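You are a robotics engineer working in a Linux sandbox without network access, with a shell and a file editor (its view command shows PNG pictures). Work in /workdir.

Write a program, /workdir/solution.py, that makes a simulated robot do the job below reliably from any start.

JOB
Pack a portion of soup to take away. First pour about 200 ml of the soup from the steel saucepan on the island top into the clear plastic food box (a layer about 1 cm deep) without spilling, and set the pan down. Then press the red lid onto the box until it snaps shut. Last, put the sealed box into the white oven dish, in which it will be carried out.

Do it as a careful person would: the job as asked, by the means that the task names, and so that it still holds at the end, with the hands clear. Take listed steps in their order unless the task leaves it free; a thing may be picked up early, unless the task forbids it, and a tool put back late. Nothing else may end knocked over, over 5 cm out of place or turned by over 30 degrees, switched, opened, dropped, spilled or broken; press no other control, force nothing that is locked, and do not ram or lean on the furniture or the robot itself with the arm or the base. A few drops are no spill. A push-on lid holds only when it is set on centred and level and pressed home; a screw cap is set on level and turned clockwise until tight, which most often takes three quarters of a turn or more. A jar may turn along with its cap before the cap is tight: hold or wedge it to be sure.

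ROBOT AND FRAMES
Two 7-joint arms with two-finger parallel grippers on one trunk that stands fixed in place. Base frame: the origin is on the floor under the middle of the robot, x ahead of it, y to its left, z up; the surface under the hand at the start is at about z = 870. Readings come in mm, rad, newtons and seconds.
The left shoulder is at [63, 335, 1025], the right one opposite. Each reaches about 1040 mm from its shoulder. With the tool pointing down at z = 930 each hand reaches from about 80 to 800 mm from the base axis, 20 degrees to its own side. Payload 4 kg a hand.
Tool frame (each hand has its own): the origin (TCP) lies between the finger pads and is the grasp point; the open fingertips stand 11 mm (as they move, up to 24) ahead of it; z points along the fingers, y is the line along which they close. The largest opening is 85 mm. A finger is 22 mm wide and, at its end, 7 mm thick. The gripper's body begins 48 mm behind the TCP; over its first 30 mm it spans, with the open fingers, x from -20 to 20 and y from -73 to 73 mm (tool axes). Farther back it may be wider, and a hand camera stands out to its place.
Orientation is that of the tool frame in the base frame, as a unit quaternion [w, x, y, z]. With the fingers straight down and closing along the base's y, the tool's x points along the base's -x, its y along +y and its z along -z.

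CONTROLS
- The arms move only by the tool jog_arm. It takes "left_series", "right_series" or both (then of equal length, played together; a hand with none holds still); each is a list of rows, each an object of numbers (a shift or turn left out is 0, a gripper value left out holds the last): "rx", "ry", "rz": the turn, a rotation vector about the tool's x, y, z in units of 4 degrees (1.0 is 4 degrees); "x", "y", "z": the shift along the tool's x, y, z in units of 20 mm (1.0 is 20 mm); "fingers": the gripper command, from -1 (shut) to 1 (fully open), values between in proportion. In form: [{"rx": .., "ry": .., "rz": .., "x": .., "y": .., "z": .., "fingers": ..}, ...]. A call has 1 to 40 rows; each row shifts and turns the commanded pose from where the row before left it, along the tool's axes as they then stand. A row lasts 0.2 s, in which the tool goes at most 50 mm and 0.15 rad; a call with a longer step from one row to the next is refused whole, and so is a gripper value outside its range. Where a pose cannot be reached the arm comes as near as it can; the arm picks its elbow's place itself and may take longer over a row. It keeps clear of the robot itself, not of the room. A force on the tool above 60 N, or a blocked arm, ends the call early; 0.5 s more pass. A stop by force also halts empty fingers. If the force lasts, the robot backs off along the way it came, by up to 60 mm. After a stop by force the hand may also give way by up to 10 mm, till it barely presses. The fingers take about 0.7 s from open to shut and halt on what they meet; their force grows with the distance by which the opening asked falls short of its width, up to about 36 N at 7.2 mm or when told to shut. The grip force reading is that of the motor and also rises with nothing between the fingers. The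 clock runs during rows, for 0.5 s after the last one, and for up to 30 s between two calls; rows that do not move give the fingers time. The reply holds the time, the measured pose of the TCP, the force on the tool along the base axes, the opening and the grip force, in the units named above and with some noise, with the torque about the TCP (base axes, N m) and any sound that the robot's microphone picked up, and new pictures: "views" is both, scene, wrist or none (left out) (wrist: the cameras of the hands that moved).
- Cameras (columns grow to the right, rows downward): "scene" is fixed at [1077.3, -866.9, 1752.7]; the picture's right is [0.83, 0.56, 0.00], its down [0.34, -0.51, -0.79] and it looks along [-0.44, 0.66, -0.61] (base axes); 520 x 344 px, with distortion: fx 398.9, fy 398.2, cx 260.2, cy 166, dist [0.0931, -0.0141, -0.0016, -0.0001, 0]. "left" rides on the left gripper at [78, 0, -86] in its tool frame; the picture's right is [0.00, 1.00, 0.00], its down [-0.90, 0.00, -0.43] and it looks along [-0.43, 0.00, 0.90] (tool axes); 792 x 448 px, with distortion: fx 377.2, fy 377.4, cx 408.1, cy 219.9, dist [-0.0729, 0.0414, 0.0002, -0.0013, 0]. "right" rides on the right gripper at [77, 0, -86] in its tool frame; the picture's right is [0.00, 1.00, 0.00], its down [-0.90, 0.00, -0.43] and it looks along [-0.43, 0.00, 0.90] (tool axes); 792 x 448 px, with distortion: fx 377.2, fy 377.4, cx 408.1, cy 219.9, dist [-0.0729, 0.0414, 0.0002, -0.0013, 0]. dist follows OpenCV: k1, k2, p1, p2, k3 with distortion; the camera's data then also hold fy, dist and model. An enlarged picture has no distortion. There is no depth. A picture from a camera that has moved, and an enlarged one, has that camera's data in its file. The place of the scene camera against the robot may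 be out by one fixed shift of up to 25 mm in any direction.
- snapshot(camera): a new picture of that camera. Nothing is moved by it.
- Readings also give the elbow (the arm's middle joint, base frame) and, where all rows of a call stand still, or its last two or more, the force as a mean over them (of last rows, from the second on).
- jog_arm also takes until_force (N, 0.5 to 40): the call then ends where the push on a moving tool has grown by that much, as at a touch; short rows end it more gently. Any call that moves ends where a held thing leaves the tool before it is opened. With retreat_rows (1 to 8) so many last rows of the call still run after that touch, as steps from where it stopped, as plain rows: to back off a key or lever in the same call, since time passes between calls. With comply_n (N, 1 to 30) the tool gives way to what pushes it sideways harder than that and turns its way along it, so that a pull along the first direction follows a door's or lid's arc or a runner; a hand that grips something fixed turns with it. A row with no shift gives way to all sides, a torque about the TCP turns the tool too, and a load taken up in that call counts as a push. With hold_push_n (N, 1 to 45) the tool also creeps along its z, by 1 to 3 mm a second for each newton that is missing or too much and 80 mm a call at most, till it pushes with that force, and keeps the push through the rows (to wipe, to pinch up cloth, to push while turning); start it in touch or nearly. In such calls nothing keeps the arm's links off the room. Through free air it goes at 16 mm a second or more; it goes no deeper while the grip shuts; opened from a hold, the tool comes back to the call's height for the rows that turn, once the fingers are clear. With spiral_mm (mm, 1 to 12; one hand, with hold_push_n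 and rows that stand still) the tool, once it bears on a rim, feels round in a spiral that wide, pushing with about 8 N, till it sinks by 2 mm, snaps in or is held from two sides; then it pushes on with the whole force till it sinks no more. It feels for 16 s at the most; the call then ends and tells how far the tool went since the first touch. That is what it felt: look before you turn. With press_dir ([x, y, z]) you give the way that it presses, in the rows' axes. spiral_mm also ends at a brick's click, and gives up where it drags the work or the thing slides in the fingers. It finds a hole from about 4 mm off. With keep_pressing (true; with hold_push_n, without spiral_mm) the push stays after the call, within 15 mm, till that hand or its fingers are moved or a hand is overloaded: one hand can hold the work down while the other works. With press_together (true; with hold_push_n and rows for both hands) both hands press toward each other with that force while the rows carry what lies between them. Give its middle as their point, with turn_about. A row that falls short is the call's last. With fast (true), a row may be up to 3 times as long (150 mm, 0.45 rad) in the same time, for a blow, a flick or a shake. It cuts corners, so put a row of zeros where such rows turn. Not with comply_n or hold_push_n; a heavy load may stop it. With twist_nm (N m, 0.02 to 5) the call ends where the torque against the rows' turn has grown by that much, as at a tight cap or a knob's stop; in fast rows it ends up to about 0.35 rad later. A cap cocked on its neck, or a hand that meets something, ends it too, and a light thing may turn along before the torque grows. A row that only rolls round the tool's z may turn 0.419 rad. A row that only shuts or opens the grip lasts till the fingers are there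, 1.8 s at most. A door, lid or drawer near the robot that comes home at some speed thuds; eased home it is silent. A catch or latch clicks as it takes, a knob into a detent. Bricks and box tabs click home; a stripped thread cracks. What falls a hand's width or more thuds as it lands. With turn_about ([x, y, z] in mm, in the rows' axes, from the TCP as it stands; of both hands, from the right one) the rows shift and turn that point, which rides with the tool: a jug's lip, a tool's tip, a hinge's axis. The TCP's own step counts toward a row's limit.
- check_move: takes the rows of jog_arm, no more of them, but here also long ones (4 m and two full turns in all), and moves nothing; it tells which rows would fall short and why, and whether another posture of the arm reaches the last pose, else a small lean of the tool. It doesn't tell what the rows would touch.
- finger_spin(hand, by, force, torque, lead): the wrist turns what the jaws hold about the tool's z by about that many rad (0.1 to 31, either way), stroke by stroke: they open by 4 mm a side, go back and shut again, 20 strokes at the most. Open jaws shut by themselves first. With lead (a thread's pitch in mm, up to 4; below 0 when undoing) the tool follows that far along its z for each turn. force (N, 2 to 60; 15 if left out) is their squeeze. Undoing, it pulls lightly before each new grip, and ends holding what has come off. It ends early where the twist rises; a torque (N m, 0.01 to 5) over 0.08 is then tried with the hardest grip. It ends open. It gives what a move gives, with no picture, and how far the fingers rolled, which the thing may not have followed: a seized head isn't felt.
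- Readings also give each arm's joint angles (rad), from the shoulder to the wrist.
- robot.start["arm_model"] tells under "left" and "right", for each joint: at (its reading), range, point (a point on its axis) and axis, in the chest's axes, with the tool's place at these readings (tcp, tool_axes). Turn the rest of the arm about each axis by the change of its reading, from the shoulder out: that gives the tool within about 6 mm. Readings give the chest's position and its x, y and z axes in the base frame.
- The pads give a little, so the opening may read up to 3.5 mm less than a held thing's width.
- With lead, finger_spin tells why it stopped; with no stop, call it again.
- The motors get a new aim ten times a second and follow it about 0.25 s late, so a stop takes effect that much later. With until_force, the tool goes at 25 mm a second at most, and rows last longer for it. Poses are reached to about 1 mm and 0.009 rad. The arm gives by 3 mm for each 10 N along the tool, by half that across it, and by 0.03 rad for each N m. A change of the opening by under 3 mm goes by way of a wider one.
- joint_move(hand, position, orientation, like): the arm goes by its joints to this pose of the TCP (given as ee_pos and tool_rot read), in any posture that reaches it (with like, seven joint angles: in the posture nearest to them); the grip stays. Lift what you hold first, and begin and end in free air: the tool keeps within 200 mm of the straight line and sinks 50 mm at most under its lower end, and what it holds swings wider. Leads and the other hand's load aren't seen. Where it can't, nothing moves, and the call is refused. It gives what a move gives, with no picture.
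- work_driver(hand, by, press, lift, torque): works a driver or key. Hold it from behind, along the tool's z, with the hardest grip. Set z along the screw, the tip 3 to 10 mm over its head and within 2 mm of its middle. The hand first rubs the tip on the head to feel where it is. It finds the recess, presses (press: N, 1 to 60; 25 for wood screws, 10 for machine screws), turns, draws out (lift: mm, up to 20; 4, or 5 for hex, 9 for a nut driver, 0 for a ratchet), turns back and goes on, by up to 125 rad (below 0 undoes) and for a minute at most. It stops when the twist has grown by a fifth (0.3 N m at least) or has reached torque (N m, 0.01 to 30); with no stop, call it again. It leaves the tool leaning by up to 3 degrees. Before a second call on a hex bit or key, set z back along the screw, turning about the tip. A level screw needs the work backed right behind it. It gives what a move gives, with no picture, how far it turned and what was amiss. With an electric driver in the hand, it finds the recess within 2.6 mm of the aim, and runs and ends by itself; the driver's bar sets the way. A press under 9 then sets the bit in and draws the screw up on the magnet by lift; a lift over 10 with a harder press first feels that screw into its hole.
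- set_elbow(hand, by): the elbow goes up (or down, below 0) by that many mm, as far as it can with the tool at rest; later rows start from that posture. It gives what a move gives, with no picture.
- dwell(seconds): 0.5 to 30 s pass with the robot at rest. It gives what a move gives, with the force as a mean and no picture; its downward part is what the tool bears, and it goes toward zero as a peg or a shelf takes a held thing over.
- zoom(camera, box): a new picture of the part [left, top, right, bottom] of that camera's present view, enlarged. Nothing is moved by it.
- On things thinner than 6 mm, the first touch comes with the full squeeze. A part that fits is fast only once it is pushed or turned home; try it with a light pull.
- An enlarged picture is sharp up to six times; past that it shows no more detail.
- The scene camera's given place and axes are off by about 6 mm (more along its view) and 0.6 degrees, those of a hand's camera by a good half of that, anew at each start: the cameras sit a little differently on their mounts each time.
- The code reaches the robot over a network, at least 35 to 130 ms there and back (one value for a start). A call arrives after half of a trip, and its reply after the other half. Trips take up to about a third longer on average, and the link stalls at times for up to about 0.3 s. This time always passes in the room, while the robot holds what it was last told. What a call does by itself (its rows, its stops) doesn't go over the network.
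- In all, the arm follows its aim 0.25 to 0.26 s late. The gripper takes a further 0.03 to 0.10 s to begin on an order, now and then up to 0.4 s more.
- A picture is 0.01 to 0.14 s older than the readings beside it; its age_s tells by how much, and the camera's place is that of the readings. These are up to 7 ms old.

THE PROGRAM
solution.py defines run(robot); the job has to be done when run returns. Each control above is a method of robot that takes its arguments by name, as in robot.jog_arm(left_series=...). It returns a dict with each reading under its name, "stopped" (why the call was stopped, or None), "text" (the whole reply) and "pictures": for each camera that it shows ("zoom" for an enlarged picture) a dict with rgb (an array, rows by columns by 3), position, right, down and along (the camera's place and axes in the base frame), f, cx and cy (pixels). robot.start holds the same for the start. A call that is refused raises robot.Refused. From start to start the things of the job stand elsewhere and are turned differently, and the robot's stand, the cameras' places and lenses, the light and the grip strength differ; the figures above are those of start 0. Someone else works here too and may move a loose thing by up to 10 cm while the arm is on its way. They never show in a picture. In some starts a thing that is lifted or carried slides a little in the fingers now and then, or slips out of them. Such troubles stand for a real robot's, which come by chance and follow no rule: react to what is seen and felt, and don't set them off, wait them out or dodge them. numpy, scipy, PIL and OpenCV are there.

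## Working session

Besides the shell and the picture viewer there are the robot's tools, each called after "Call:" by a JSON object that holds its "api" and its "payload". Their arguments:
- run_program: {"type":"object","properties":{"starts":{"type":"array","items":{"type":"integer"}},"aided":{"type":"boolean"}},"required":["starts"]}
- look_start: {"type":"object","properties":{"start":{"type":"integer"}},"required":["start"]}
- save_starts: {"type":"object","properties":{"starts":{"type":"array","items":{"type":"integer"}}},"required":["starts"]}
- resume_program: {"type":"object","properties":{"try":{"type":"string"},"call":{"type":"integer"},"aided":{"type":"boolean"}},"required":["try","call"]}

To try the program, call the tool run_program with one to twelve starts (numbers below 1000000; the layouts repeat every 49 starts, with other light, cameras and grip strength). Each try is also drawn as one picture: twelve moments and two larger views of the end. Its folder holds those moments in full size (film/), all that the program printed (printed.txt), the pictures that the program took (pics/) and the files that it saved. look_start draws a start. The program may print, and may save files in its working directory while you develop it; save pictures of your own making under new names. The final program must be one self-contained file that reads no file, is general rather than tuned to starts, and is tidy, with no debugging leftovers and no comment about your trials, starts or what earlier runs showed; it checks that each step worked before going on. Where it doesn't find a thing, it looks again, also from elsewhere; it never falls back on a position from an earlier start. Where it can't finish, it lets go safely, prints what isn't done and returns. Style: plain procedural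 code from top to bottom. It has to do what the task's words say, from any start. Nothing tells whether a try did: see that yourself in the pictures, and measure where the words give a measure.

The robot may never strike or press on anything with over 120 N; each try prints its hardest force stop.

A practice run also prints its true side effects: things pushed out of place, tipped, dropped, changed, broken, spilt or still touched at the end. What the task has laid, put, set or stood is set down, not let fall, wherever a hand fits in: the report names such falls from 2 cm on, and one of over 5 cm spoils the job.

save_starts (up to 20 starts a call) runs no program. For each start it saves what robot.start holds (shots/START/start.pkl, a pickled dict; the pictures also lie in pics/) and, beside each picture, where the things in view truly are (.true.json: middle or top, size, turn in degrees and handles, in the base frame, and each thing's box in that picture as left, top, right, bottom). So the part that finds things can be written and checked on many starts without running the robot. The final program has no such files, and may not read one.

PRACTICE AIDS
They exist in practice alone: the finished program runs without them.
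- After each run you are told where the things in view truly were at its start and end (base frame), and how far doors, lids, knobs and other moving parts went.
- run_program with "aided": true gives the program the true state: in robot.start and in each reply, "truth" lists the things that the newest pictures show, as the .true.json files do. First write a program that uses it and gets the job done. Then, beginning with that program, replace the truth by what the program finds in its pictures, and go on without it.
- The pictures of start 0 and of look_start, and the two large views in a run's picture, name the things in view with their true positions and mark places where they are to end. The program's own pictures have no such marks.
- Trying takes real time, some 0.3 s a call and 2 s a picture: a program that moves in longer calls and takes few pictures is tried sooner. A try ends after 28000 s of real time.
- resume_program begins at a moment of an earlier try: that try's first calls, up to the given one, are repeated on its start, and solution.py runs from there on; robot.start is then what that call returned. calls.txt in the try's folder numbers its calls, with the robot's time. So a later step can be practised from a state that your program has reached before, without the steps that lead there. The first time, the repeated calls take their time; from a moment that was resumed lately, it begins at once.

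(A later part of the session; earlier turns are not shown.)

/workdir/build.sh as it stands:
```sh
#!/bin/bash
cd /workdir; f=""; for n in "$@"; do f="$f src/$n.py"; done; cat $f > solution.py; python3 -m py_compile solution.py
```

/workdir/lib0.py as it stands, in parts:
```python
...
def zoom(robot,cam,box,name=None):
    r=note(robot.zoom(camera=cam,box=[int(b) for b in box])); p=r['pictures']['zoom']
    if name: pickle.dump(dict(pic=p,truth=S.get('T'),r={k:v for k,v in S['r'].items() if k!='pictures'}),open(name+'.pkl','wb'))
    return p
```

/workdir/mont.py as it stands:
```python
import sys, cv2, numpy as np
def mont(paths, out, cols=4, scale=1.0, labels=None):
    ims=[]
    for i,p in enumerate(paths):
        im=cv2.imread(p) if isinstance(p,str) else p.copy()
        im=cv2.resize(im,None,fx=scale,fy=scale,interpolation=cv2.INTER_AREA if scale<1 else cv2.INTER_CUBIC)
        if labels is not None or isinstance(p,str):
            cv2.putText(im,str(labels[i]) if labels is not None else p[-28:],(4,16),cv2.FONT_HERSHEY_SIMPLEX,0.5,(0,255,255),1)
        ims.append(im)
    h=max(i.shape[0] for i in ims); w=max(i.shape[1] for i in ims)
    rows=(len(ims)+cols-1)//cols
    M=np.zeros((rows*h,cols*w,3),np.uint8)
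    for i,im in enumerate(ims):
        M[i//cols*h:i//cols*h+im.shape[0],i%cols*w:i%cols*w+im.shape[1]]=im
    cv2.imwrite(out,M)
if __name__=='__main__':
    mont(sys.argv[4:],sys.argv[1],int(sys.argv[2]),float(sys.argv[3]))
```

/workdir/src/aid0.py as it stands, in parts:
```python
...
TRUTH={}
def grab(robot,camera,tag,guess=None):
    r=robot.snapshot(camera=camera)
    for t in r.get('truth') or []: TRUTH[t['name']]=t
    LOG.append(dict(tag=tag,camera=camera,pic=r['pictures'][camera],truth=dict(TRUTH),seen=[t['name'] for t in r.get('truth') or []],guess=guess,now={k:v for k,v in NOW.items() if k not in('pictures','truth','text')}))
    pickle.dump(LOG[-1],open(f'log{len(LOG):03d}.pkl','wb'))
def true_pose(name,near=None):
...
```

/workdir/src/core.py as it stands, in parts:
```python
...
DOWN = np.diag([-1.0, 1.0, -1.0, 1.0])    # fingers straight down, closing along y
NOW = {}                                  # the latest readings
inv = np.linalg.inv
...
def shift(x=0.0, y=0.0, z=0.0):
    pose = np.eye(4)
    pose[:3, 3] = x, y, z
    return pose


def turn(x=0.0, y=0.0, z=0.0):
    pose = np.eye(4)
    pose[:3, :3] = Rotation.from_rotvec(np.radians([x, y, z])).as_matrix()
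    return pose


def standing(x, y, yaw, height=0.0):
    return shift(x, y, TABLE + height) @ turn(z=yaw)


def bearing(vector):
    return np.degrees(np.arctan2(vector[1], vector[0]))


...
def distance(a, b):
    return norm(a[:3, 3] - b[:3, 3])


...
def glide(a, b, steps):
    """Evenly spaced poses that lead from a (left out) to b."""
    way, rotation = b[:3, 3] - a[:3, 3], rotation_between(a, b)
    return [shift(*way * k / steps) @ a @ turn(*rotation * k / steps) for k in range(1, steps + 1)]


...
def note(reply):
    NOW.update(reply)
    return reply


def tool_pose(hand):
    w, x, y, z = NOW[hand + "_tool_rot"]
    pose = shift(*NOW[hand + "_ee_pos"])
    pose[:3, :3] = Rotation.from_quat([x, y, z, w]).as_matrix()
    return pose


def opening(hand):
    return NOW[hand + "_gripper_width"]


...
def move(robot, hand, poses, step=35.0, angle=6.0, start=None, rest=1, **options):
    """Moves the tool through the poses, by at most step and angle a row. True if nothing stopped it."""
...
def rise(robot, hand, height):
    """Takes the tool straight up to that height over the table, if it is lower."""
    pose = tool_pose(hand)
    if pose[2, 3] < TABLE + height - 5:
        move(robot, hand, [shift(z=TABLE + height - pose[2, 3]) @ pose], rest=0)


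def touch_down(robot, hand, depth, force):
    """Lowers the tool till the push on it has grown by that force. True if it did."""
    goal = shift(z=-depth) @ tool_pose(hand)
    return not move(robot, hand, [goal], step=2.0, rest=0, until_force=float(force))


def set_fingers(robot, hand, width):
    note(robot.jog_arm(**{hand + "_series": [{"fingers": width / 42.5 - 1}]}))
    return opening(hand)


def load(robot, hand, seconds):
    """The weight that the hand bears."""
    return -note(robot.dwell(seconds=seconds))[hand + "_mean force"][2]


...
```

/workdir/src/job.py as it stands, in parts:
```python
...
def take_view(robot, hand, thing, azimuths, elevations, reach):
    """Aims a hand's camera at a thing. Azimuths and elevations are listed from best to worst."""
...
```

Call:
{"api": "run_program", "payload": {"starts": [2,9], "aided": true}}

```text
start 2: the program ran to its end; ended at 460 s after 232 calls; force stops 0; side effects: none; picture: runs/024_start2/film.png
truly, at the start (base frame, mm): saucepan middle [397.0, -564.0, 919.0], turned 178.0 degrees; food box middle [353.0, -113.0, 900.0], turned -174.0 degrees; oven dish middle [750.0, 97.0, 900.0], turned -11.0 degrees; lid middle [340.0, 270.0, 883.0], turned 180.0 degrees
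truly, at the end (base frame, mm): saucepan middle [397.0, -564.0, 919.0], turned 179.0 degrees; food box middle [369.0, -138.0, 900.0], turned -173.0 degrees; oven dish middle [750.0, 97.0, 900.0], turned -11.0 degrees
24s plan right twist 0 heading 98 pan yaw -2 [-0.1 -0.2  0.9  2.1 -0.6  0.8  1.3]
44s    rel pitch 51.2 w 22.4 g 10.4
48s    rel pitch 41.2 w 20.9 g 20.5
81s tilt 32.0 poured -0.21 t 80.7
83s tilt 33.5 poured 0.21 t 82.8
85s tilt 35.0 poured 0.06 t 84.8
87s tilt 36.5 poured -0.06 t 86.8
89s tilt 38.0 poured -0.25 t 88.8
91s tilt 39.5 poured 0.38 t 90.8
93s tilt 40.9 poured 0.24 t 92.9
95s tilt 42.4 poured 0.85 t 94.9
98s tilt 43.3 poured 1.11 t 97.7
100s tilt 43.9 poured 1.25 t 99.7
102s tilt 44.5 poured 1.45 t 101.7
104s tilt 44.8 poured 1.73 t 103.8
106s tilt 45.0 poured 1.46 t 105.8
108s tilt 45.3 poured 1.76 t 107.8
110s tilt 45.5 poured 1.70 t 109.8
112s tilt 45.7 poured 1.66 t 111.8
114s tilt 45.9 poured 1.69 t 113.9
116s tilt 46.1 poured 1.86 t 115.9
118s tilt 46.3 poured 1.89 t 117.9
120s tilt 46.5 poured 1.86 t 119.9
122s tilt 46.7 poured 1.98 t 121.9
133s dosed {'poured': 2.0299999999999994, 'full': 11.99}
181s lid plan left 180 0 12
219s lid height 52.1
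226s press from 958.9
228s pressed to 957.6 snapped True F [-1.5, 3.1, 10.4]
251s    sealed box tilt 0 off [ 21. -19. -32.]
258s box plan left lean 0 30.0 -90
265s    sealed box tilt 0 off [0. 0. 0.]
266s    sealed box tilt 0 off [0. 0. 0.]
275s box load 0.12 [0.02, 0.01, -0.05]
275s    sealed box tilt 0 off [  1.  -3. -85.]
294s    sealed box tilt 0 off [0. 0. 0.]
300s box plan left lean 0 30.0 -90
308s    sealed box tilt 0 off [0. 0. 0.]
309s    sealed box tilt 0 off [0. 0. 0.]
318s box load -0.01 [0.02, -0.03, -0.01]
318s    sealed box tilt 0 off [  0.  -4. -85.]
336s    sealed box tilt 0 off [0. 0. 0.]
343s box plan left lean 0 30.0 -90
350s    sealed box tilt 0 off [0. 0. 0.]
351s    sealed box tilt 0 off [0. 0. 0.]
360s box load -0.07 [0.01, -0.03, 0.06]
360s    sealed box tilt 0 off [  1.  -2. -85.]
378s    sealed box tilt 0 off [0. 0. 0.]
385s box plan left lean 0 30.0 -90
392s    sealed box tilt 0 off [0. 0. 0.]
394s    sealed box tilt 0 off [0. 0. 0.]
403s box load 0.07 [0.03, 0.0, 0.01]
403s    sealed box tilt 0 off [  1.  -2. -85.]
421s    sealed box tilt 0 off [0. 0. 0.]
427s box plan left lean 0 30.0 -90
435s    sealed box tilt 0 off [0. 0. 0.]
436s    sealed box tilt 0 off [0. 0. 0.]
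445s box load -0.01 [-0.01, 0.01, 0.0]
445s    sealed box tilt 0 off [  0.  -2. -85.]
Not done: putting the box into the dish (the box could not be put into the dish).

start 9: the program ran to its end; ended at 430 s after 222 calls; force stops 0; side effects: none; picture: runs/024_start9/film.png
truly, at the start (base frame, mm): saucepan middle [474.0, -566.0, 919.0], turned -136.0 degrees; food box middle [430.0, -157.0, 900.0], turned 125.0 degrees; oven dish middle [789.0, 47.0, 900.0], turned -77.0 degrees; lid middle [390.0, 220.0, 883.0], turned 180.0 degrees
truly, at the end (base frame, mm): saucepan middle [474.0, -565.0, 919.0], turned -136.0 degrees; food box middle [468.0, -115.0, 900.0], turned 129.0 degrees; oven dish middle [789.0, 47.0, 900.0], turned -77.0 degrees
22s plan right twist 0 heading 84 pan yaw 44 [-0.5  0.5  0.7  1.5 -0.9  1.6  2.1]
40s    rel pitch 51.3 w 22.8 g 31.1
71s tilt 32.0 poured 0.24 t 71.3
73s tilt 33.5 poured 0.26 t 73.4
76s tilt 35.0 poured 0.10 t 75.5
78s tilt 36.5 poured 0.14 t 77.6
80s tilt 38.0 poured 0.02 t 79.7
82s tilt 39.5 poured 0.19 t 81.8
84s tilt 41.0 poured 0.48 t 83.9
86s tilt 42.3 poured 0.76 t 86.0
88s tilt 43.3 poured 0.87 t 88.1
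90s tilt 44.2 poured 1.29 t 90.2
92s tilt 44.6 poured 1.44 t 92.3
94s tilt 45.0 poured 1.53 t 94.4
96s tilt 45.2 poured 1.62 t 96.5
99s tilt 45.4 poured 1.68 t 98.6
101s tilt 45.6 poured 1.78 t 100.7
103s tilt 45.8 poured 1.93 t 102.8
105s tilt 46.0 poured 2.12 t 104.9
116s dosed {'poured': 1.9399999999999995, 'full': 12.04}
153s lid plan left 0 0 6
191s lid height 53.0
198s press from 959.1
201s pressed to 957.7 snapped True F [1.2, 0.9, 11.6]
224s    sealed box tilt 0 off [  5.  26. -30.]
231s box plan left lean 30 0.0 180
240s    sealed box tilt 0 off [0. 0. 0.]
241s    sealed box tilt 0 off [0. 0. 0.]
250s box load -0.01 [0.03, 0.01, 0.02]
250s    sealed box tilt 0 off [  9.   5. -85.]
265s    sealed box tilt 0 off [0. 0. 0.]
273s box plan left lean 30 0.0 180
282s    sealed box tilt 0 off [0. 0. 0.]
284s    sealed box tilt 0 off [0. 0. 0.]
293s box load 0.06 [0.01, -0.02, 0.0]
293s    sealed box tilt 0 off [  4.   5. -85.]
307s    sealed box tilt 0 off [0. 0. 0.]
315s box plan left lean 30 0.0 180
324s    sealed box tilt 0 off [0. 0. 0.]
326s    sealed box tilt 0 off [0. 0. 0.]
334s box load 0.02 [-0.01, 0.01, 0.05]
334s    sealed box tilt 0 off [  6.   5. -85.]
349s    sealed box tilt 0 off [0. 0. 0.]
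357s box plan left lean 30 0.0 180
366s    sealed box tilt 0 off [0. 0. 0.]
368s    sealed box tilt 0 off [0. 0. 0.]
377s box load 0.04 [0.03, -0.02, -0.01]
377s    sealed box tilt 0 off [  7.   4. -85.]
391s    sealed box tilt 0 off [0. 0. 0.]
399s box plan left lean 30 0.0 180
408s    sealed box tilt 0 off [0. 0. 0.]
410s    sealed box tilt 0 off [0. 0. 0.]
419s box load 0.02 [0.0, 0.0, 0.01]
419s    sealed box tilt 0 off [  8.   7. -85.]
Not done: putting the box into the dish (the box could not be put into the dish).
```

```bash
cd /workdir; awk '$2>=262 && $2<=278' runs/024_start2/calls.txt; awk '$2>=238 && $2<=252' runs/024_start9/calls.txt; cat > src/t1.py <<'EOF'
def run(robot):
    note(robot.start); NOW["arm_model"]=pickle.load(open('/workdir/shots/0/start.pkl','rb'))['arm_model']
    h='left'
    def st(tag):
        grab(robot,h,tag); t=TRUTH['food box']
        print(tag,NOW[h+'_ee_pos'],'w',opening(h),'g',NOW[h+'_finger_force'],'F',NOW[h+'_contact_force'],'M',NOW[h+'_torque'],'box',t['centre'],t['tilt'],t['foot_top_z'])
    st('start'); lid=true_pose('lid')
    NOW["mounts"]={'right':shift(77,0,-86)@turn(y=-25.5)@turn(z=90)}
    p=tool_pose(h); side=bearing(p[:3,3]-lid[:3,3])
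    take_view(robot,'right',p,[side+90,side-90,side+70,side-70],(20,30),330)
    touch_down(robot,h,60,2.5); st('touch'); set_fingers(robot,h,0); st('shut')
    for k in range(7):
        move(robot,h,[shift(z=2.5)@tool_pose(h)],rest=2); st('up')
        if k in (0,2,4): robot.zoom(camera='right',box=[300,150,520,290])
EOF
./build.sh core see0 aid0 job t1
```

```text
131 264.2 s joint_move
132 265.1 s jog_arm
133 265.2 s snapshot
134 266.4 s jog_arm
135 266.4 s snapshot
136 267.8 s jog_arm
137 269.8 s jog_arm
138 271.0 s jog_arm
139 272.6 s jog_arm
140 275.2 s dwell
141 275.2 s snapshot
121 239.1 s joint_move
122 240.1 s jog_arm
123 240.1 s snapshot
124 241.3 s jog_arm
125 241.4 s snapshot
126 242.8 s jog_arm
127 244.8 s jog_arm
128 246.0 s jog_arm
129 247.9 s jog_arm
130 250.4 s dwell
131 250.6 s snapshot
```

Call:
{"api": "resume_program", "payload": {"try": "024_start2", "call": 136, "aided": true}}

```text
start 2: the program ran to its end; ended at 283 s after 22 calls; force stops 0; side effects: food box/cap is still touched; picture: runs/025_start2/film.png
truly, at the start (base frame, mm): saucepan middle [397.0, -564.0, 919.0], turned 178.0 degrees; food box middle [353.0, -113.0, 900.0], turned -174.0 degrees; oven dish middle [750.0, 97.0, 900.0], turned -11.0 degrees; lid middle [340.0, 270.0, 883.0], turned 180.0 degrees
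truly, at the end (base frame, mm): saucepan middle [398.0, -564.0, 919.0], turned 179.0 degrees; food box middle [365.0, -121.0, 907.0], turned -174.0 degrees; oven dish middle [750.0, 97.0, 900.0], turned -11.0 degrees; lid middle [365.0, -124.0, 936.0], turned -174.0 degrees
start [356.8, -48.9, 967.2] w 34.1 g 0.1 F [-0.2, 0.9, -0.6] M [0.0, -0.01, 0.02] box [366.0, -125.0, 900.0] 0 [870.0, 931.0]
touch [357.2, -49.6, 956.9] w 34.1 g 0.1 F [0.0, -0.2, -0.5] M [0.01, 0.0, 0.01] box [366.0, -125.0, 900.0] 0 [870.0, 931.0]
shut [357.2, -49.7, 958.1] w 12.0 g 19.8 F [-0.2, -1.4, 1.4] M [0.07, 0.03, -0.02] box [366.0, -126.0, 900.0] 0 [870.0, 931.0]
up [357.1, -49.5, 958.4] w 12.0 g 20.0 F [0.5, 0.4, -1.7] M [0.01, -0.01, 0.04] box [366.0, -125.0, 900.0] 0 [870.0, 931.0]
up [357.2, -49.4, 960.8] w 12.0 g 19.7 F [-0.1, 0.6, -3.1] M [0.09, -0.03, -0.01] box [366.0, -124.0, 902.0] 1 [870.0, 933.0]
up [357.2, -49.1, 963.1] w 12.0 g 20.0 F [0.3, -0.3, -2.4] M [0.12, -0.02, 0.02] box [366.0, -124.0, 903.0] 2 [870.0, 936.0]
up [357.2, -48.8, 965.7] w 12.0 g 19.6 F [-1.0, -0.8, -2.9] M [0.11, 0.05, 0.02] box [365.0, -123.0, 904.0] 3 [869.0, 938.0]
up [357.1, -48.8, 967.9] w 12.0 g 20.0 F [0.4, -0.5, -2.5] M [0.15, 0.02, -0.03] box [365.0, -122.0, 905.0] 4 [869.0, 940.0]
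up [357.0, -48.5, 970.6] w 12.0 g 19.8 F [-0.3, 0.0, -2.7] M [0.13, 0.03, 0.0] box [365.0, -121.0, 906.0] 5 [869.0, 943.0]
up [356.8, -49.3, 973.4] w 12.0 g 19.7 F [0.6, -0.1, -2.3] M [0.13, 0.03, -0.05] box [365.0, -121.0, 907.0] 6 [869.0, 946.0]
```

```bash
cd /workdir; cat > src/t1.py <<'EOF'
def run(robot):
    note(robot.start); NOW["arm_model"]=pickle.load(open('/workdir/shots/0/start.pkl','rb'))['arm_model']
    h='left'
    def st(tag):
        r=robot.dwell(seconds=1); note(r); grab(robot,h,tag); t=TRUTH['food box']
        return f" | {tag} w{opening(h)} F{NOW[h+'_mean force'][2]:.1f} M{NOW[h+'_torque'][0]:.2f} t{t['tilt']} z{t['foot_top_z'][0]-870:.0f}"
    NOW["mounts"]={'right':shift(77,0,-86)@turn(y=-25.5)@turn(z=90)}
    grab(robot,h,''); lid=true_pose('lid')
    take_view(robot,'right',lid@shift(0,80,0),[0,-15,15,-30],(20,30,40),330)
    for t in (25,35,45,55,65,75):
        grab(robot,h,''); lid=true_pose('lid',standing(0,0,0)); c,s=np.cos(np.radians(t)),np.sin(np.radians(t)); w=12*c+16*s
        g=lid@shift(0,82.5-12,17)@turn(x=-t)@DOWN@shift(0,w/2,min(3.8/c,12)-22.3)
        move(robot,h,[shift(z=15)@g@shift(z=-40)]); set_fingers(robot,h,w+7); move(robot,h,[g@shift(z=-12)],rest=3); move(robot,h,[g@shift(z=-10)],rest=3)
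        move(robot,h,[g@shift(z=4)],step=2,until_force=1.5); out=f't={t} w={w:.1f} at {(inv(g)@tool_pose(h))[:3,3]}'
        set_fingers(robot,h,0); out+=st('shut'); p=tool_pose(h); robot.zoom(camera='right',box=[300,150,520,290])
        move(robot,h,[shift(z=10)@p],step=3); out+=st('10')
        move(robot,h,[shift(z=25)@p],step=3); out+=st('25')
        move(robot,h,[shift(z=1)@p],step=3); set_fingers(robot,h,w+10); move(robot,h,[shift(z=10)@p@shift(z=-30)]); print(out)
EOF
./build.sh core see0 aid0 job t1
```

```text
(no output)
```

Call:
{"api": "resume_program", "payload": {"try": "024_start2", "call": 136, "aided": true}}

```text
start 2: the program ran to its end; ended at 414 s after 116 calls; force stops 0; side effects: none; picture: runs/026_start2/film.png
truly, at the start (base frame, mm): saucepan middle [397.0, -564.0, 919.0], turned 178.0 degrees; food box middle [353.0, -113.0, 900.0], turned -174.0 degrees; oven dish middle [750.0, 97.0, 900.0], turned -11.0 degrees; lid middle [340.0, 270.0, 883.0], turned 180.0 degrees
truly, at the end (base frame, mm): saucepan middle [398.0, -564.0, 919.0], turned 179.0 degrees; food box middle [369.0, -154.0, 900.0], turned -174.0 degrees; oven dish middle [750.0, 97.0, 900.0], turned -11.0 degrees; lid middle [369.0, -154.0, 929.0], turned -174.0 degrees
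t=25 w=17.6 at [-0.4  0.3  0.5] | shut w14.8 F4.0 M-0.05 t0 z0 | 10 w14.8 F-2.9 M0.18 t2 z-1 | 25 w0.0 F-0.0 M-0.01 t0 z0
t=35 w=19.0 at [-0.4  0.2  1.8] | shut w17.0 F5.8 M-0.02 t0 z0 | 10 w17.0 F-3.0 M0.29 t3 z-1 | 25 w17.7 F-2.0 M0.13 t10 z-2
t=45 w=19.8 at [-0.1  0.5  2.5] | shut w22.3 F3.1 M-0.23 t0 z0 | 10 w21.0 F-0.6 M-0.11 t4 z-1 | 25 w20.6 F-2.4 M0.08 t10 z-2
t=55 w=20.0 at [-0.2  0.6  3.9] | shut w22.9 F3.6 M-0.09 t0 z0 | 10 w21.2 F-1.4 M-0.07 t3 z-1 | 25 w19.9 F-3.6 M0.32 t6 z9
t=65 w=19.6 at [ 0.3  0.3 -1. ] | shut w20.1 F2.9 M0.15 t0 z0 | 10 w20.1 F-3.6 M0.31 t0 z8 | 25 w20.1 F-4.0 M0.32 t0 z25
t=75 w=18.6 at [-0.4 -0.6 -8.6] | shut w19.1 F1.6 M-0.10 t0 z0 | 10 w18.3 F-1.7 M0.01 t4 z-1 | 25 w17.1 F-2.2 M0.21 t10 z-2
```

```bash
cd /workdir; python3 mont.py view/a.png 3 0.7 runs/026_start2/pics/*zoom.png
```

```text
(no output)
```

View /workdir/view/a.png

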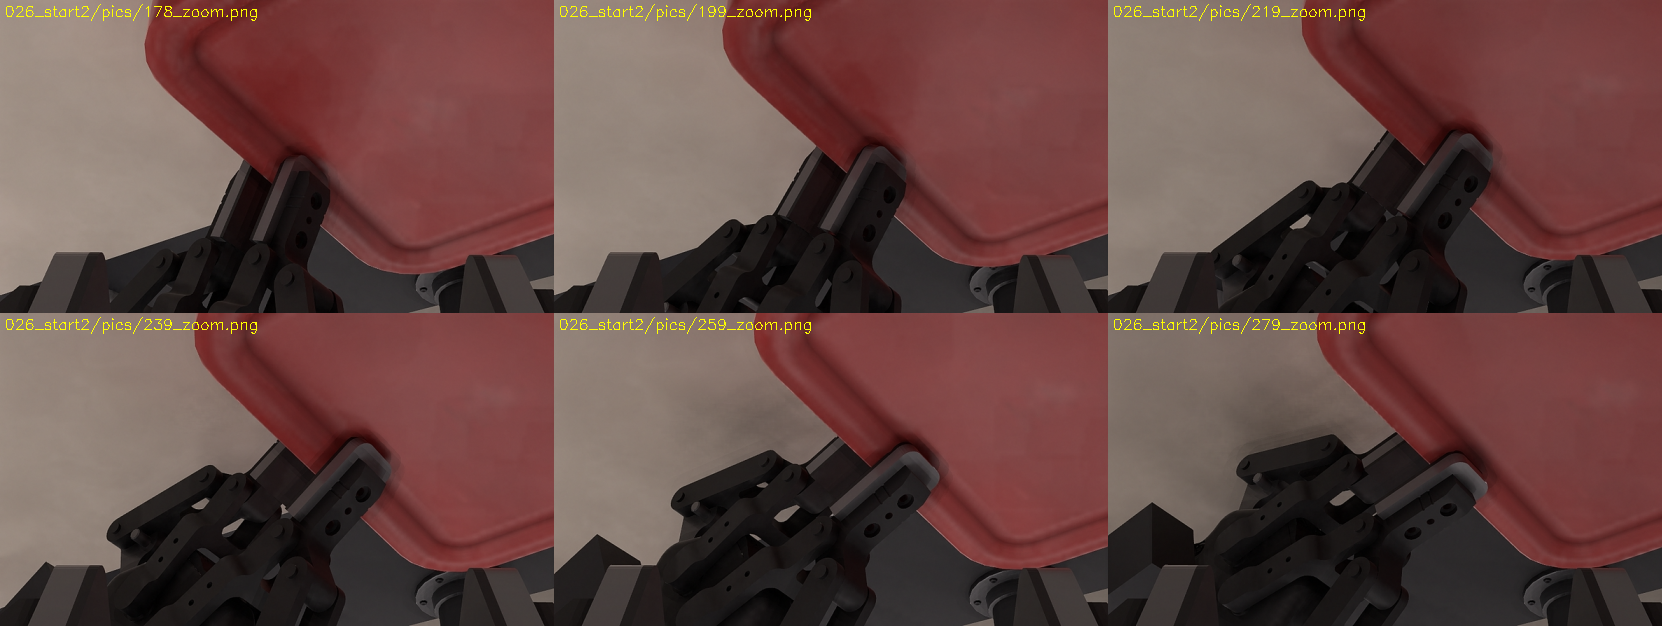

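```bash
cd /workdir
cat > src/t1.py <<'EOF'
def run(robot):
    note(robot.start); NOW["arm_model"]=pickle.load(open('/workdir/shots/0/start.pkl','rb'))['arm_model']
    h='left'
    def st(tag):
        r=robot.dwell(seconds=1); note(r); grab(robot,h,tag); t=TRUTH['food box']
        return f" | {tag} w{opening(h)} F{NOW[h+'_mean force'][2]:.1f} t{t['tilt']} z{t['foot_top_z'][0]-870:.0f}"
    for half,t,err,dz in [(82.5,63,0,0),(82.5,63,4,2),(82.5,63,-4,-2),(82.5,60,0,0),(82.5,66,0,0),(82.5,69,0,0),(92.5,63,0,0),(92.5,60,0,0),(92.5,66,0,0)]:
        grab(robot,h,''); lid=true_pose('lid',standing(0,0,0 if half<90 else 90)); c,s=np.cos(np.radians(t)),np.sin(np.radians(t)); w=20.3
        lid=lid@turn(z=0 if half<90 else -90)@shift(0,err,dz)
        g=lid@shift(0,half-12,17)@turn(x=-t)@DOWN@shift(0,w/2,8.4-22.3); back=lambda d:lid@shift(0,d,0)@inv(lid)@g
        move(robot,h,[shift(z=25)@back(45)]); set_fingers(robot,h,w+12); move(robot,h,[back(25)],rest=2); move(robot,h,[back(-6)],step=5,rest=2)
        out=f'{half} t={t} err={err} dz={dz}'
        set_fingers(robot,h,0); out+=st('shut'); p=tool_pose(h)
        move(robot,h,[shift(z=30)@p],step=4); out+=st('30')
        move(robot,h,[shift(60,40,70)@p,shift(0,0,30)@p],step=30); out+=st('shake')
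        goal=standing(420,-110,0,52)
        if t==69:
            goal=standing(420,-110,0,52)
        hold=inv(lid@shift(0,-6-err,0))@p
        move(robot,h,[shift(z=30)@goal@turn(z=-45*(t==69))@hold,shift(z=8)@goal@turn(z=-45*(t==69))@hold],step=15); touch_down(robot,h,15,3.5); set_fingers(robot,h,w+14); p=tool_pose(h); move(robot,h,[p@shift(z=-35)],step=6); out+=st('free'); print(out)
        if t==69:
            rise(robot,h,150)
            grab(robot,h,''); lid=true_pose('lid',standing(0,0,-45)); move(robot,h,[shift(z=100)@lid@turn(z=90)@shift(0,130,0)@turn(x=-63)@DOWN])
            TRUTH['flip']=1
EOF
sed -i 's/lid=true_pose(.lid.,standing(0,0,0 if half<90 else 90))/lid=true_pose("lid",standing(0,0,0 if half<90 else -70))/; s/lid@turn(z=0 if half<90 else -90)/lid@turn(z=0 if half<90 else 90)/' src/t1.py; ./build.sh core see0 aid0 job t1
```

```text
(no output)
```

Call:
{"api": "resume_program", "payload": {"try": "024_start2", "call": 136, "aided": true}}

```text
start 2: the program ran to its end; ended at 507 s after 183 calls; force stops 0; side effects: none; picture: runs/027_start2/film.png
truly, at the start (base frame, mm): saucepan middle [397.0, -564.0, 919.0], turned 178.0 degrees; food box middle [353.0, -113.0, 900.0], turned -174.0 degrees; oven dish middle [750.0, 97.0, 900.0], turned -11.0 degrees; lid middle [340.0, 270.0, 883.0], turned 180.0 degrees
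truly, at the end (base frame, mm): saucepan middle [398.0, -564.0, 919.0], turned 179.0 degrees; food box middle [419.0, -114.0, 900.0], turned 135.0 degrees; oven dish middle [750.0, 97.0, 900.0], turned -11.0 degrees; lid middle [419.0, -114.0, 929.0], turned 135.0 degrees
82.5 t=63 err=0 dz=0 | shut w0.0 F0.1 t0 z0 | 30 w0.0 F-0.1 t0 z0 | shake w0.0 F0.1 t0 z0 | free w34.8 F0.1 t0 z0
82.5 t=63 err=4 dz=2 | shut w20.0 F0.0 t0 z0 | 30 w20.0 F-3.7 t0 z29 | shake w20.0 F-3.8 t1 z27 | free w34.3 F0.1 t0 z0
82.5 t=63 err=-4 dz=-2 | shut w1.6 F28.1 t5 z-1 | 30 w0.0 F0.1 t0 z0 | shake w0.0 F0.1 t0 z0 | free w34.6 F0.1 t0 z0
82.5 t=60 err=0 dz=0 | shut w20.5 F0.3 t0 z0 | 30 w20.5 F-3.5 t1 z27 | shake w20.5 F-3.4 t1 z27 | free w34.3 F0.1 t0 z0
82.5 t=66 err=0 dz=0 | shut w20.1 F1.8 t2 z0 | 30 w20.1 F-4.0 t2 z28 | shake w20.1 F-4.2 t1 z30 | free w33.8 F-0.2 t0 z0
82.5 t=69 err=0 dz=0 | shut w19.8 F2.7 t4 z-1 | 30 w19.8 F-3.7 t5 z28 | shake w19.8 F-3.6 t3 z29 | free w33.7 F-0.0 t0 z0
92.5 t=63 err=0 dz=0 | shut w0.0 F0.1 t0 z0 | 30 w0.0 F-0.0 t0 z0 | shake w0.0 F-0.1 t0 z0 | free w34.7 F-0.1 t0 z0
92.5 t=60 err=0 dz=0 | shut w0.0 F-0.1 t0 z0 | 30 w0.0 F-0.0 t0 z0 | shake w0.0 F-0.1 t0 z0 | free w34.8 F-0.1 t0 z0
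92.5 t=66 err=0 dz=0 | shut w0.2 F0.2 t0 z0 | 30 w0.2 F-0.1 t0 z0 | shake w0.2 F-0.0 t0 z0 | free w34.7 F-0.2 t0 z0
```

```bash
cd /workdir; sed -i 's/set_fingers(robot,h,w+12)/set_fingers(robot,h,w+25)/; s/for half,t,err,dz in .*/for half,t,err,dz in [(82.5,62,0,0),(82.5,62,5,2),(82.5,62,-5,-2),(82.5,62,8,-2),(82.5,59,0,0),(82.5,69,0,0),(92.5,62,0,0),(92.5,59,0,0),(92.5,62,4,2),(92.5,65,-4,-2)]:/' src/t1.py; ./build.sh core see0 aid0 job t1
```

```text
(no output)
```

Call:
{"api": "resume_program", "payload": {"try": "024_start2", "call": 136, "aided": true}}

```text
start 2: the program ran to its end; ended at 540 s after 203 calls; force stops 0; side effects: none; picture: runs/028_start2/film.png
truly, at the start (base frame, mm): saucepan middle [397.0, -564.0, 919.0], turned 178.0 degrees; food box middle [353.0, -113.0, 900.0], turned -174.0 degrees; oven dish middle [750.0, 97.0, 900.0], turned -11.0 degrees; lid middle [340.0, 270.0, 883.0], turned 180.0 degrees
truly, at the end (base frame, mm): saucepan middle [398.0, -564.0, 919.0], turned 179.0 degrees; food box middle [417.0, -115.0, 900.0], turned 136.0 degrees; oven dish middle [750.0, 97.0, 900.0], turned -11.0 degrees; lid middle [417.0, -115.0, 929.0], turned 136.0 degrees
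82.5 t=62 err=0 dz=0 | shut w53.8 F4.8 t0 z0 | 30 w0.0 F-0.1 t0 z0 | shake w0.0 F0.0 t0 z0 | free w35.0 F0.1 t0 z0
82.5 t=62 err=5 dz=2 | shut w20.2 F-0.0 t0 z0 | 30 w20.3 F-3.7 t3 z23 | shake w19.6 F-3.8 t5 z19 | free w34.6 F-0.1 t0 z0
82.5 t=62 err=-5 dz=-2 | shut w22.0 F3.7 t0 z0 | 30 w20.1 F-3.8 t1 z26 | shake w20.6 F-3.7 t1 z29 | free w34.3 F-0.0 t0 z0
82.5 t=62 err=8 dz=-2 | shut w20.6 F4.9 t0 z0 | 30 w20.6 F-3.9 t0 z26 | shake w19.9 F-3.8 t2 z25 | free w33.9 F0.1 t0 z0
82.5 t=59 err=0 dz=0 | shut w20.9 F-0.0 t0 z0 | 30 w19.8 F-3.7 t3 z23 | shake w20.4 F-3.7 t3 z24 | free w34.0 F-0.0 t0 z0
82.5 t=69 err=0 dz=0 | shut w20.0 F3.1 t5 z-1 | 30 w20.0 F-3.9 t5 z28 | shake w20.0 F-3.7 t5 z29 | free w34.0 F0.0 t0 z0
92.5 t=62 err=0 dz=0 | shut w0.1 F-0.2 t0 z0 | 30 w0.1 F-0.2 t0 z0 | shake w0.1 F-0.1 t0 z0 | free w35.0 F0.3 t0 z0
92.5 t=59 err=0 dz=0 | shut w0.0 F0.1 t0 z0 | 30 w0.0 F-0.0 t0 z0 | shake w0.0 F0.0 t0 z0 | free w34.8 F-0.2 t0 z0
92.5 t=62 err=4 dz=2 | shut w0.1 F0.1 t0 z0 | 30 w0.1 F-0.1 t0 z0 | shake w0.1 F0.1 t0 z0 | free w34.6 F0.2 t0 z0
92.5 t=65 err=-4 dz=-2 | shut w0.2 F-0.0 t0 z0 | 30 w0.2 F0.0 t0 z0 | shake w0.2 F0.1 t0 z0 | free w35.0 F-0.3 t0 z0
```

```bash
cd /workdir; cat > src/t1.py <<'EOF'
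def run(robot):
    note(robot.start); NOW["arm_model"]=pickle.load(open('/workdir/shots/0/start.pkl','rb'))['arm_model']
    h='left'
    def st(tag):
        r=robot.dwell(seconds=1); note(r); grab(robot,h,tag); t=TRUTH['food box']
        return f" | {tag} w{opening(h)} F{NOW[h+'_mean force'][2]:.1f} t{t['tilt']} z{t['foot_top_z'][0]-870:.0f}"
    rise(robot,h,160); side=0
    for half,t,err,dz,gy in [(82.5,63,0,0,-80),(92.5,63,0,0,0),(92.5,60,0,0,0),(92.5,63,5,2,0),(92.5,66,-4,-2,0),(92.5,66,3,-1,0)]:
        grab(robot,h,''); lid=true_pose('lid',standing(0,0,0 if half<90 else -90))
        if half>90: lid=lid@turn(z=90)
        c,s=np.cos(np.radians(t)),np.sin(np.radians(t)); w=20.3
        lid=lid@shift(0,err,dz)
        g=lid@shift(0,half-12,17)@turn(x=-t)@DOWN@shift(0,w/2,8.4-22.3); back=lambda d:lid@shift(0,d,0)@inv(lid)@g
        move(robot,h,[shift(z=90)@back(45),shift(z=25)@back(45)]); set_fingers(robot,h,w+25); move(robot,h,[back(25)],rest=2); move(robot,h,[back(-6)],step=5,rest=2)
        out=f'{half} t={t} err={err} dz={dz} {distance(back(-6),tool_pose(h)):.1f}'
        set_fingers(robot,h,0); out+=st('shut'); p=tool_pose(h)
        move(robot,h,[shift(z=30)@p],step=4); out+=st('30')
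        move(robot,h,[shift(60,40,70)@p,shift(0,0,30)@p],step=30); out+=st('shake')
        goal=standing(480,-110,gy,52)
        hold=inv(lid@shift(0,-6-err,0))@p
        move(robot,h,glide(tool_pose(h),shift(z=30)@goal@hold,6)+[shift(z=10)@goal@hold],step=15); touch_down(robot,h,20,3.2); set_fingers(robot,h,w+14); p=tool_pose(h); move(robot,h,[p@shift(z=-35)],step=6); out+=st('free'); print(out)
        rise(robot,h,150)
EOF
./build.sh core see0 aid0 job t1
```

```text
(no output)
```

Call:
{"api": "resume_program", "payload": {"try": "024_start2", "call": 136, "aided": true}}

```text
start 2: the program ran to its end; ended at 454 s after 127 calls; force stops 0; side effects: none; picture: runs/029_start2/film.png
truly, at the start (base frame, mm): saucepan middle [397.0, -564.0, 919.0], turned 178.0 degrees; food box middle [353.0, -113.0, 900.0], turned -174.0 degrees; oven dish middle [750.0, 97.0, 900.0], turned -11.0 degrees; lid middle [340.0, 270.0, 883.0], turned 180.0 degrees
truly, at the end (base frame, mm): saucepan middle [398.0, -564.0, 919.0], turned 179.0 degrees; food box middle [479.0, -111.0, 900.0], turned 90.0 degrees; oven dish middle [750.0, 97.0, 900.0], turned -11.0 degrees; lid middle [479.0, -111.0, 931.0], turned 90.0 degrees
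82.5 t=63 err=0 dz=0 0.9 | shut w20.7 F1.9 t1 z0 | 30 w20.6 F-3.7 t2 z27 | shake w20.6 F-3.8 t1 z29 | free w34.0 F0.0 t0 z0
92.5 t=63 err=0 dz=0 0.6 | shut w20.3 F0.1 t0 z0 | 30 w19.9 F-3.0 t11 z-2 | shake w18.8 F0.7 t9 z-2 | free w34.7 F-0.1 t0 z0
92.5 t=60 err=0 dz=0 0.9 | shut w20.4 F-0.0 t0 z0 | 30 w19.9 F-2.7 t11 z-2 | shake w19.0 F-0.8 t9 z-2 | free w34.1 F0.1 t0 z0
92.5 t=63 err=5 dz=2 0.9 | shut w25.9 F3.0 t0 z0 | 30 w19.3 F-1.0 t11 z-2 | shake w18.1 F0.6 t12 z-2 | free w34.8 F-0.1 t0 z0
92.5 t=66 err=-4 dz=-2 1.0 | shut w19.9 F-0.1 t0 z0 | 30 w19.4 F-1.2 t10 z-2 | shake w18.3 F0.0 t10 z-2 | free w34.8 F-0.1 t0 z0
92.5 t=66 err=3 dz=-1 0.3 | shut w20.5 F-0.1 t1 z0 | 30 w19.9 F-3.8 t1 z30 | shake w19.9 F-3.6 t0 z29 | free w34.1 F-0.1 t0 z0
```

```bash
cd /workdir; python3 - <<'EOF'
import pickle,glob,numpy as np
for f in sorted(glob.glob('runs/029_start2/log*.pkl')):
    d=pickle.load(open(f,'rb')); t=d['truth']
    print(d['tag'],round(d['now']['time']),np.subtract(t['lid']['centre'],t['food box']['centre']),t['lid']['tilt'],t['food box']['tilt'],t['lid']['foot_top_z'],d['seen'],[l for l in d['now'] if 'hear' in l], d['now'].get('heard'))
EOF
```

```text
 272 [ 0.  0. 29.] 0 0 [921.0, 938.0] ['saucepan', 'food box', 'oven dish', 'lid'] [] None
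shut 293 [ 0.  0. 29.] 1 1 [921.0, 939.0] ['saucepan', 'food box', 'oven dish', 'lid'] [] None
30 297 [ 0.  1. 29.] 2 2 [948.0, 972.0] ['saucepan', 'food box', 'oven dish', 'lid'] [] None
shake 301 [ 0.  0. 30.] 1 1 [950.0, 969.0] ['saucepan', 'food box', 'oven dish', 'lid'] [] None
free 312 [-1.  0. 31.] 0 0 [922.0, 939.0] ['saucepan', 'food box', 'oven dish', 'lid'] ['heard'] pop
 312 [ 0.  0. 31.] 0 0 [922.0, 939.0] ['saucepan', 'food box', 'oven dish', 'lid'] ['heard'] pop
shut 327 [ 0.  1. 30.] 1 0 [921.0, 940.0] ['saucepan', 'food box', 'oven dish', 'lid'] ['heard'] pop
30 331 [ 2. -4. 30.] 9 11 [921.0, 968.0] ['saucepan', 'food box', 'oven dish', 'lid'] ['heard'] pop
shake 334 [ 3. -4. 31.] 10 9 [918.0, 969.0] ['saucepan', 'food box', 'oven dish', 'lid'] ['heard'] pop
free 344 [ 0.  0. 31.] 0 0 [922.0, 939.0] ['saucepan', 'food box', 'oven dish', 'lid'] ['heard'] pop
 345 [ 0.  0. 31.] 0 0 [922.0, 939.0] ['saucepan', 'food box', 'oven dish', 'lid'] ['heard'] pop
shut 354 [ 0.  1. 31.] 0 0 [922.0, 940.0] ['saucepan', 'food box', 'oven dish', 'lid'] ['heard'] pop
30 358 [ 1. -5. 30.] 10 11 [919.0, 969.0] ['saucepan', 'food box', 'oven dish', 'lid'] ['heard'] pop
shake 362 [ 1. -5. 31.] 10 9 [918.0, 970.0] ['saucepan', 'food box', 'oven dish', 'lid'] ['heard'] pop
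free 370 [ 0. -8. 34.] 4 0 [920.0, 949.0] ['saucepan', 'food box', 'oven dish', 'lid'] ['heard'] pop
 371 [ 0. -8. 34.] 4 0 [920.0, 949.0] ['saucepan', 'food box', 'oven dish', 'lid'] ['heard'] pop
shut 384 [ 0. -4. 39.] 0 0 [931.0, 947.0] ['saucepan', 'food box', 'oven dish', 'lid'] ['heard'] pop
30 388 [ 0. -6. 31.] 12 11 [918.0, 974.0] ['saucepan', 'food box', 'oven dish', 'lid'] ['heard'] pop
shake 391 [ 0. -7. 30.] 13 12 [917.0, 976.0] ['saucepan', 'food box', 'oven dish', 'lid'] ['heard'] pop
free 399 [-1. -1. 34.] 3 0 [919.0, 949.0] ['saucepan', 'food box', 'oven dish', 'lid'] ['heard'] pop
 401 [-1. -1. 34.] 3 0 [919.0, 949.0] ['saucepan', 'food box', 'oven dish', 'lid'] ['heard'] pop
shut 409 [ 0.  0. 31.] 0 0 [922.0, 940.0] ['saucepan', 'food box', 'oven dish', 'lid'] ['heard'] pop
30 413 [ 0. -5. 31.] 10 10 [921.0, 970.0] ['saucepan', 'food box', 'oven dish', 'lid'] ['heard'] pop
shake 417 [ 0. -5. 31.] 10 10 [918.0, 970.0] ['saucepan', 'food box', 'oven dish', 'lid'] ['heard'] pop
free 426 [ 0. -1. 31.] 0 0 [922.0, 939.0] ['saucepan', 'food box', 'oven dish', 'lid'] ['heard'] pop
 427 [ 0. -1. 31.] 0 0 [922.0, 939.0] ['saucepan', 'food box', 'oven dish', 'lid'] ['heard'] pop
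shut 436 [ 0.  2. 30.] 2 1 [920.0, 944.0] ['saucepan', 'food box', 'oven dish', 'lid'] ['heard'] pop
30 440 [ 0.  2. 31.] 2 1 [950.0, 975.0] ['saucepan', 'food box', 'oven dish', 'lid'] ['heard'] pop
shake 443 [ 0.  0. 30.] 1 0 [950.0, 970.0] ['saucepan', 'food box', 'oven dish', 'lid'] ['heard'] pop
free 453 [ 0.  0. 31.] 0 0 [922.0, 939.0] ['saucepan', 'food box', 'oven dish', 'lid'] ['heard'] snap
```

```bash
cd /workdir; python3 - <<'EOF'
import pickle,glob,numpy as np
for r in ('026','027','028'):
  print(r,[(d['tag'],int(d['truth']['lid']['centre'][2]-d['truth']['food box']['centre'][2]),d['now'].get('heard')) for d in (pickle.load(open(f,'rb')) for f in sorted(glob.glob(f'runs/{r}_start2/log*.pkl'))) if d['tag']][:26])
EOF
awk '$2>=285 && $2<=313' runs/029_start2/calls.txt
```

```text
026 [('shut', 29, None), ('10', 29, None), ('25', 29, None), ('shut', 29, None), ('10', 30, None), ('25', 28, None), ('shut', 29, None), ('10', 29, None), ('25', 29, None), ('shut', 29, None), ('10', 29, None), ('25', 29, None), ('shut', 29, None), ('10', 29, None), ('25', 29, None), ('shut', 29, None), ('10', 29, None), ('25', 29, None)]
027 [('shut', 29, None), ('30', 29, None), ('shake', 29, None), ('free', 29, None), ('shut', 29, None), ('30', 29, None), ('shake', 29, None), ('free', 29, None), ('shut', 29, None), ('30', 29, None), ('shake', 29, None), ('free', 29, None), ('shut', 29, None), ('30', 29, None), ('shake', 29, None), ('free', 29, None), ('shut', 29, None), ('30', 29, None), ('shake', 29, None), ('free', 29, None), ('shut', 29, None), ('30', 29, None), ('shake', 29, None), ('free', 29, None), ('shut', 29, None), ('30', 29, None)]
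028 [('shut', 29, None), ('30', 29, None), ('shake', 29, None), ('free', 29, None), ('shut', 29, None), ('30', 29, None), ('shake', 29, None), ('free', 29, None), ('shut', 29, None), ('30', 29, None), ('shake', 29, None), ('free', 29, None), ('shut', 29, None), ('30', 29, None), ('shake', 29, None), ('free', 29, None), ('shut', 29, None), ('30', 29, None), ('shake', 29, None), ('free', 29, None), ('shut', 29, None), ('30', 29, None), ('shake', 29, None), ('free', 29, None), ('shut', 29, None), ('30', 29, None)]
142 286.0 s jog_arm
143 291.6 s jog_arm
144 293.1 s dwell
145 293.2 s snapshot
146 295.6 s jog_arm
147 297.1 s dwell
148 297.2 s snapshot
149 299.5 s jog_arm
150 301.0 s dwell
151 301.1 s snapshot
152 305.1 s jog_arm
153 307.9 s jog_arm
154 308.8 s jog_arm
155 310.2 s jog_arm
156 311.7 s dwell
157 311.8 s snapshot
158 312.5 s jog_arm
159 312.6 s snapshot
```

```bash
cd /workdir; cat > src/t1.py <<'EOF'
def run(robot):
    note(robot.start); NOW["arm_model"]=pickle.load(open('/workdir/shots/0/start.pkl','rb'))['arm_model']
    h='left'; NOW.update(pickle.load(open('/workdir/runs/029_start2/log004.pkl','rb'))['now'])
    def st(tag):
        grab(robot,h,tag); t=TRUTH['food box']
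        print(f"{tag} p{NOW[h+'_ee_pos']} w{opening(h)} F{NOW[h+'_contact_force']} M{NOW[h+'_torque']} t{t['tilt']} z{t['foot_top_z'][0]-870:.0f} {np.subtract(TRUTH['lid']['centre'],t['centre'])} {NOW.pop('heard',None)} {str(NOW['stopped'])[:40]}")
    st('start'); hold=inv(true_pose('lid',standing(0,0,0)))@tool_pose(h); goal=standing(480,-110,-80,52)
    for p in glide(tool_pose(h),shift(z=30)@goal@hold,6)+[shift(z=10)@goal@hold]:
        move(robot,h,[p],step=15); st('carry')
    touch_down(robot,h,20,3.2); st('touch'); set_fingers(robot,h,34); st('open')
    for k in range(4): move(robot,h,[tool_pose(h)@shift(z=-9)],step=6); st('out')
EOF
./build.sh core see0 aid0 job t1
```

```text
(no output)
```

Call:
{"api": "resume_program", "payload": {"try": "029_start2", "call": 150, "aided": true}}

```text
start 2: the program ran to its end; ended at 319 s after 27 calls; force stops 0; side effects: none; picture: runs/030_start2/film.png
truly, at the start (base frame, mm): saucepan middle [397.0, -564.0, 919.0], turned 178.0 degrees; food box middle [353.0, -113.0, 900.0], turned -174.0 degrees; oven dish middle [750.0, 97.0, 900.0], turned -11.0 degrees; lid middle [340.0, 270.0, 883.0], turned 180.0 degrees
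truly, at the end (base frame, mm): saucepan middle [398.0, -564.0, 919.0], turned 179.0 degrees; food box middle [439.0, -126.0, 900.0], turned 124.0 degrees; oven dish middle [750.0, 97.0, 900.0], turned -11.0 degrees; lid middle [439.0, -126.0, 931.0], turned 124.0 degrees
start p[358.0, -44.2, 965.7] w20.6 F[0.0, -1.0, -3.5] M[0.33, 0.02, 0.01] t0 z29 [ 0.  0. 29.] None None
carry p[393.5, -52.1, 966.3] w19.8 F[0.9, -0.1, -4.2] M[0.35, -0.03, -0.02] t1 z28 [ 0. -1. 29.] None None
carry p[427.5, -61.9, 965.2] w19.8 F[-0.7, 0.3, -4.2] M[0.28, -0.14, 0.0] t1 z26 [ 0. -1. 29.] None None
carry p[462.7, -69.7, 965.9] w19.8 F[0.7, -0.4, -3.6] M[0.25, -0.23, 0.01] t1 z25 [ 0. -1. 29.] None None
carry p[498.7, -78.4, 966.5] w19.8 F[0.7, 1.0, -3.4] M[0.25, -0.3, -0.04] t2 z25 [ 0.  0. 29.] None None
carry p[509.4, -80.7, 965.9] w19.8 F[0.4, -0.1, -3.9] M[0.2, -0.28, 0.01] t3 z22 [-1. -1. 29.] None None
carry p[509.3, -80.7, 966.2] w19.8 F[-0.1, -0.2, -4.0] M[0.21, -0.3, 0.0] t3 z22 [-1. -1. 29.] None None
carry p[508.8, -80.8, 965.5] w19.8 F[-0.1, -0.1, -3.5] M[0.19, -0.3, -0.03] t3 z21 [-1. -1. 30.] None None
touch p[509.7, -79.4, 945.6] w19.8 F[0.3, 0.5, -3.2] M[0.2, -0.29, 0.02] t3 z0 [-2. -1. 29.] None None
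open p[508.7, -79.6, 945.0] w34.4 F[-0.1, -0.2, -1.3] M[0.01, 0.0, 0.0] t1 z0 [ 0.  0. 29.] None None
out p[514.1, -75.1, 949.7] w34.4 F[0.2, 0.0, -1.2] M[-0.01, 0.01, -0.01] t0 z0 [ 0.  0. 32.] pop None
out p[514.1, -75.1, 949.8] w34.4 F[1.1, 1.6, -0.6] M[0.05, -0.04, 0.0] t0 z0 [ 0.  0. 32.] None None
out p[516.1, -72.4, 952.0] w34.4 F[0.6, 0.8, 0.8] M[0.01, 0.01, 0.01] t0 z0 [ 0.  0. 31.] None None
out p[517.4, -69.5, 954.2] w34.4 F[-0.3, 0.2, -0.5] M[0.01, 0.03, 0.02] t0 z0 [ 0.  0. 31.] None None
```

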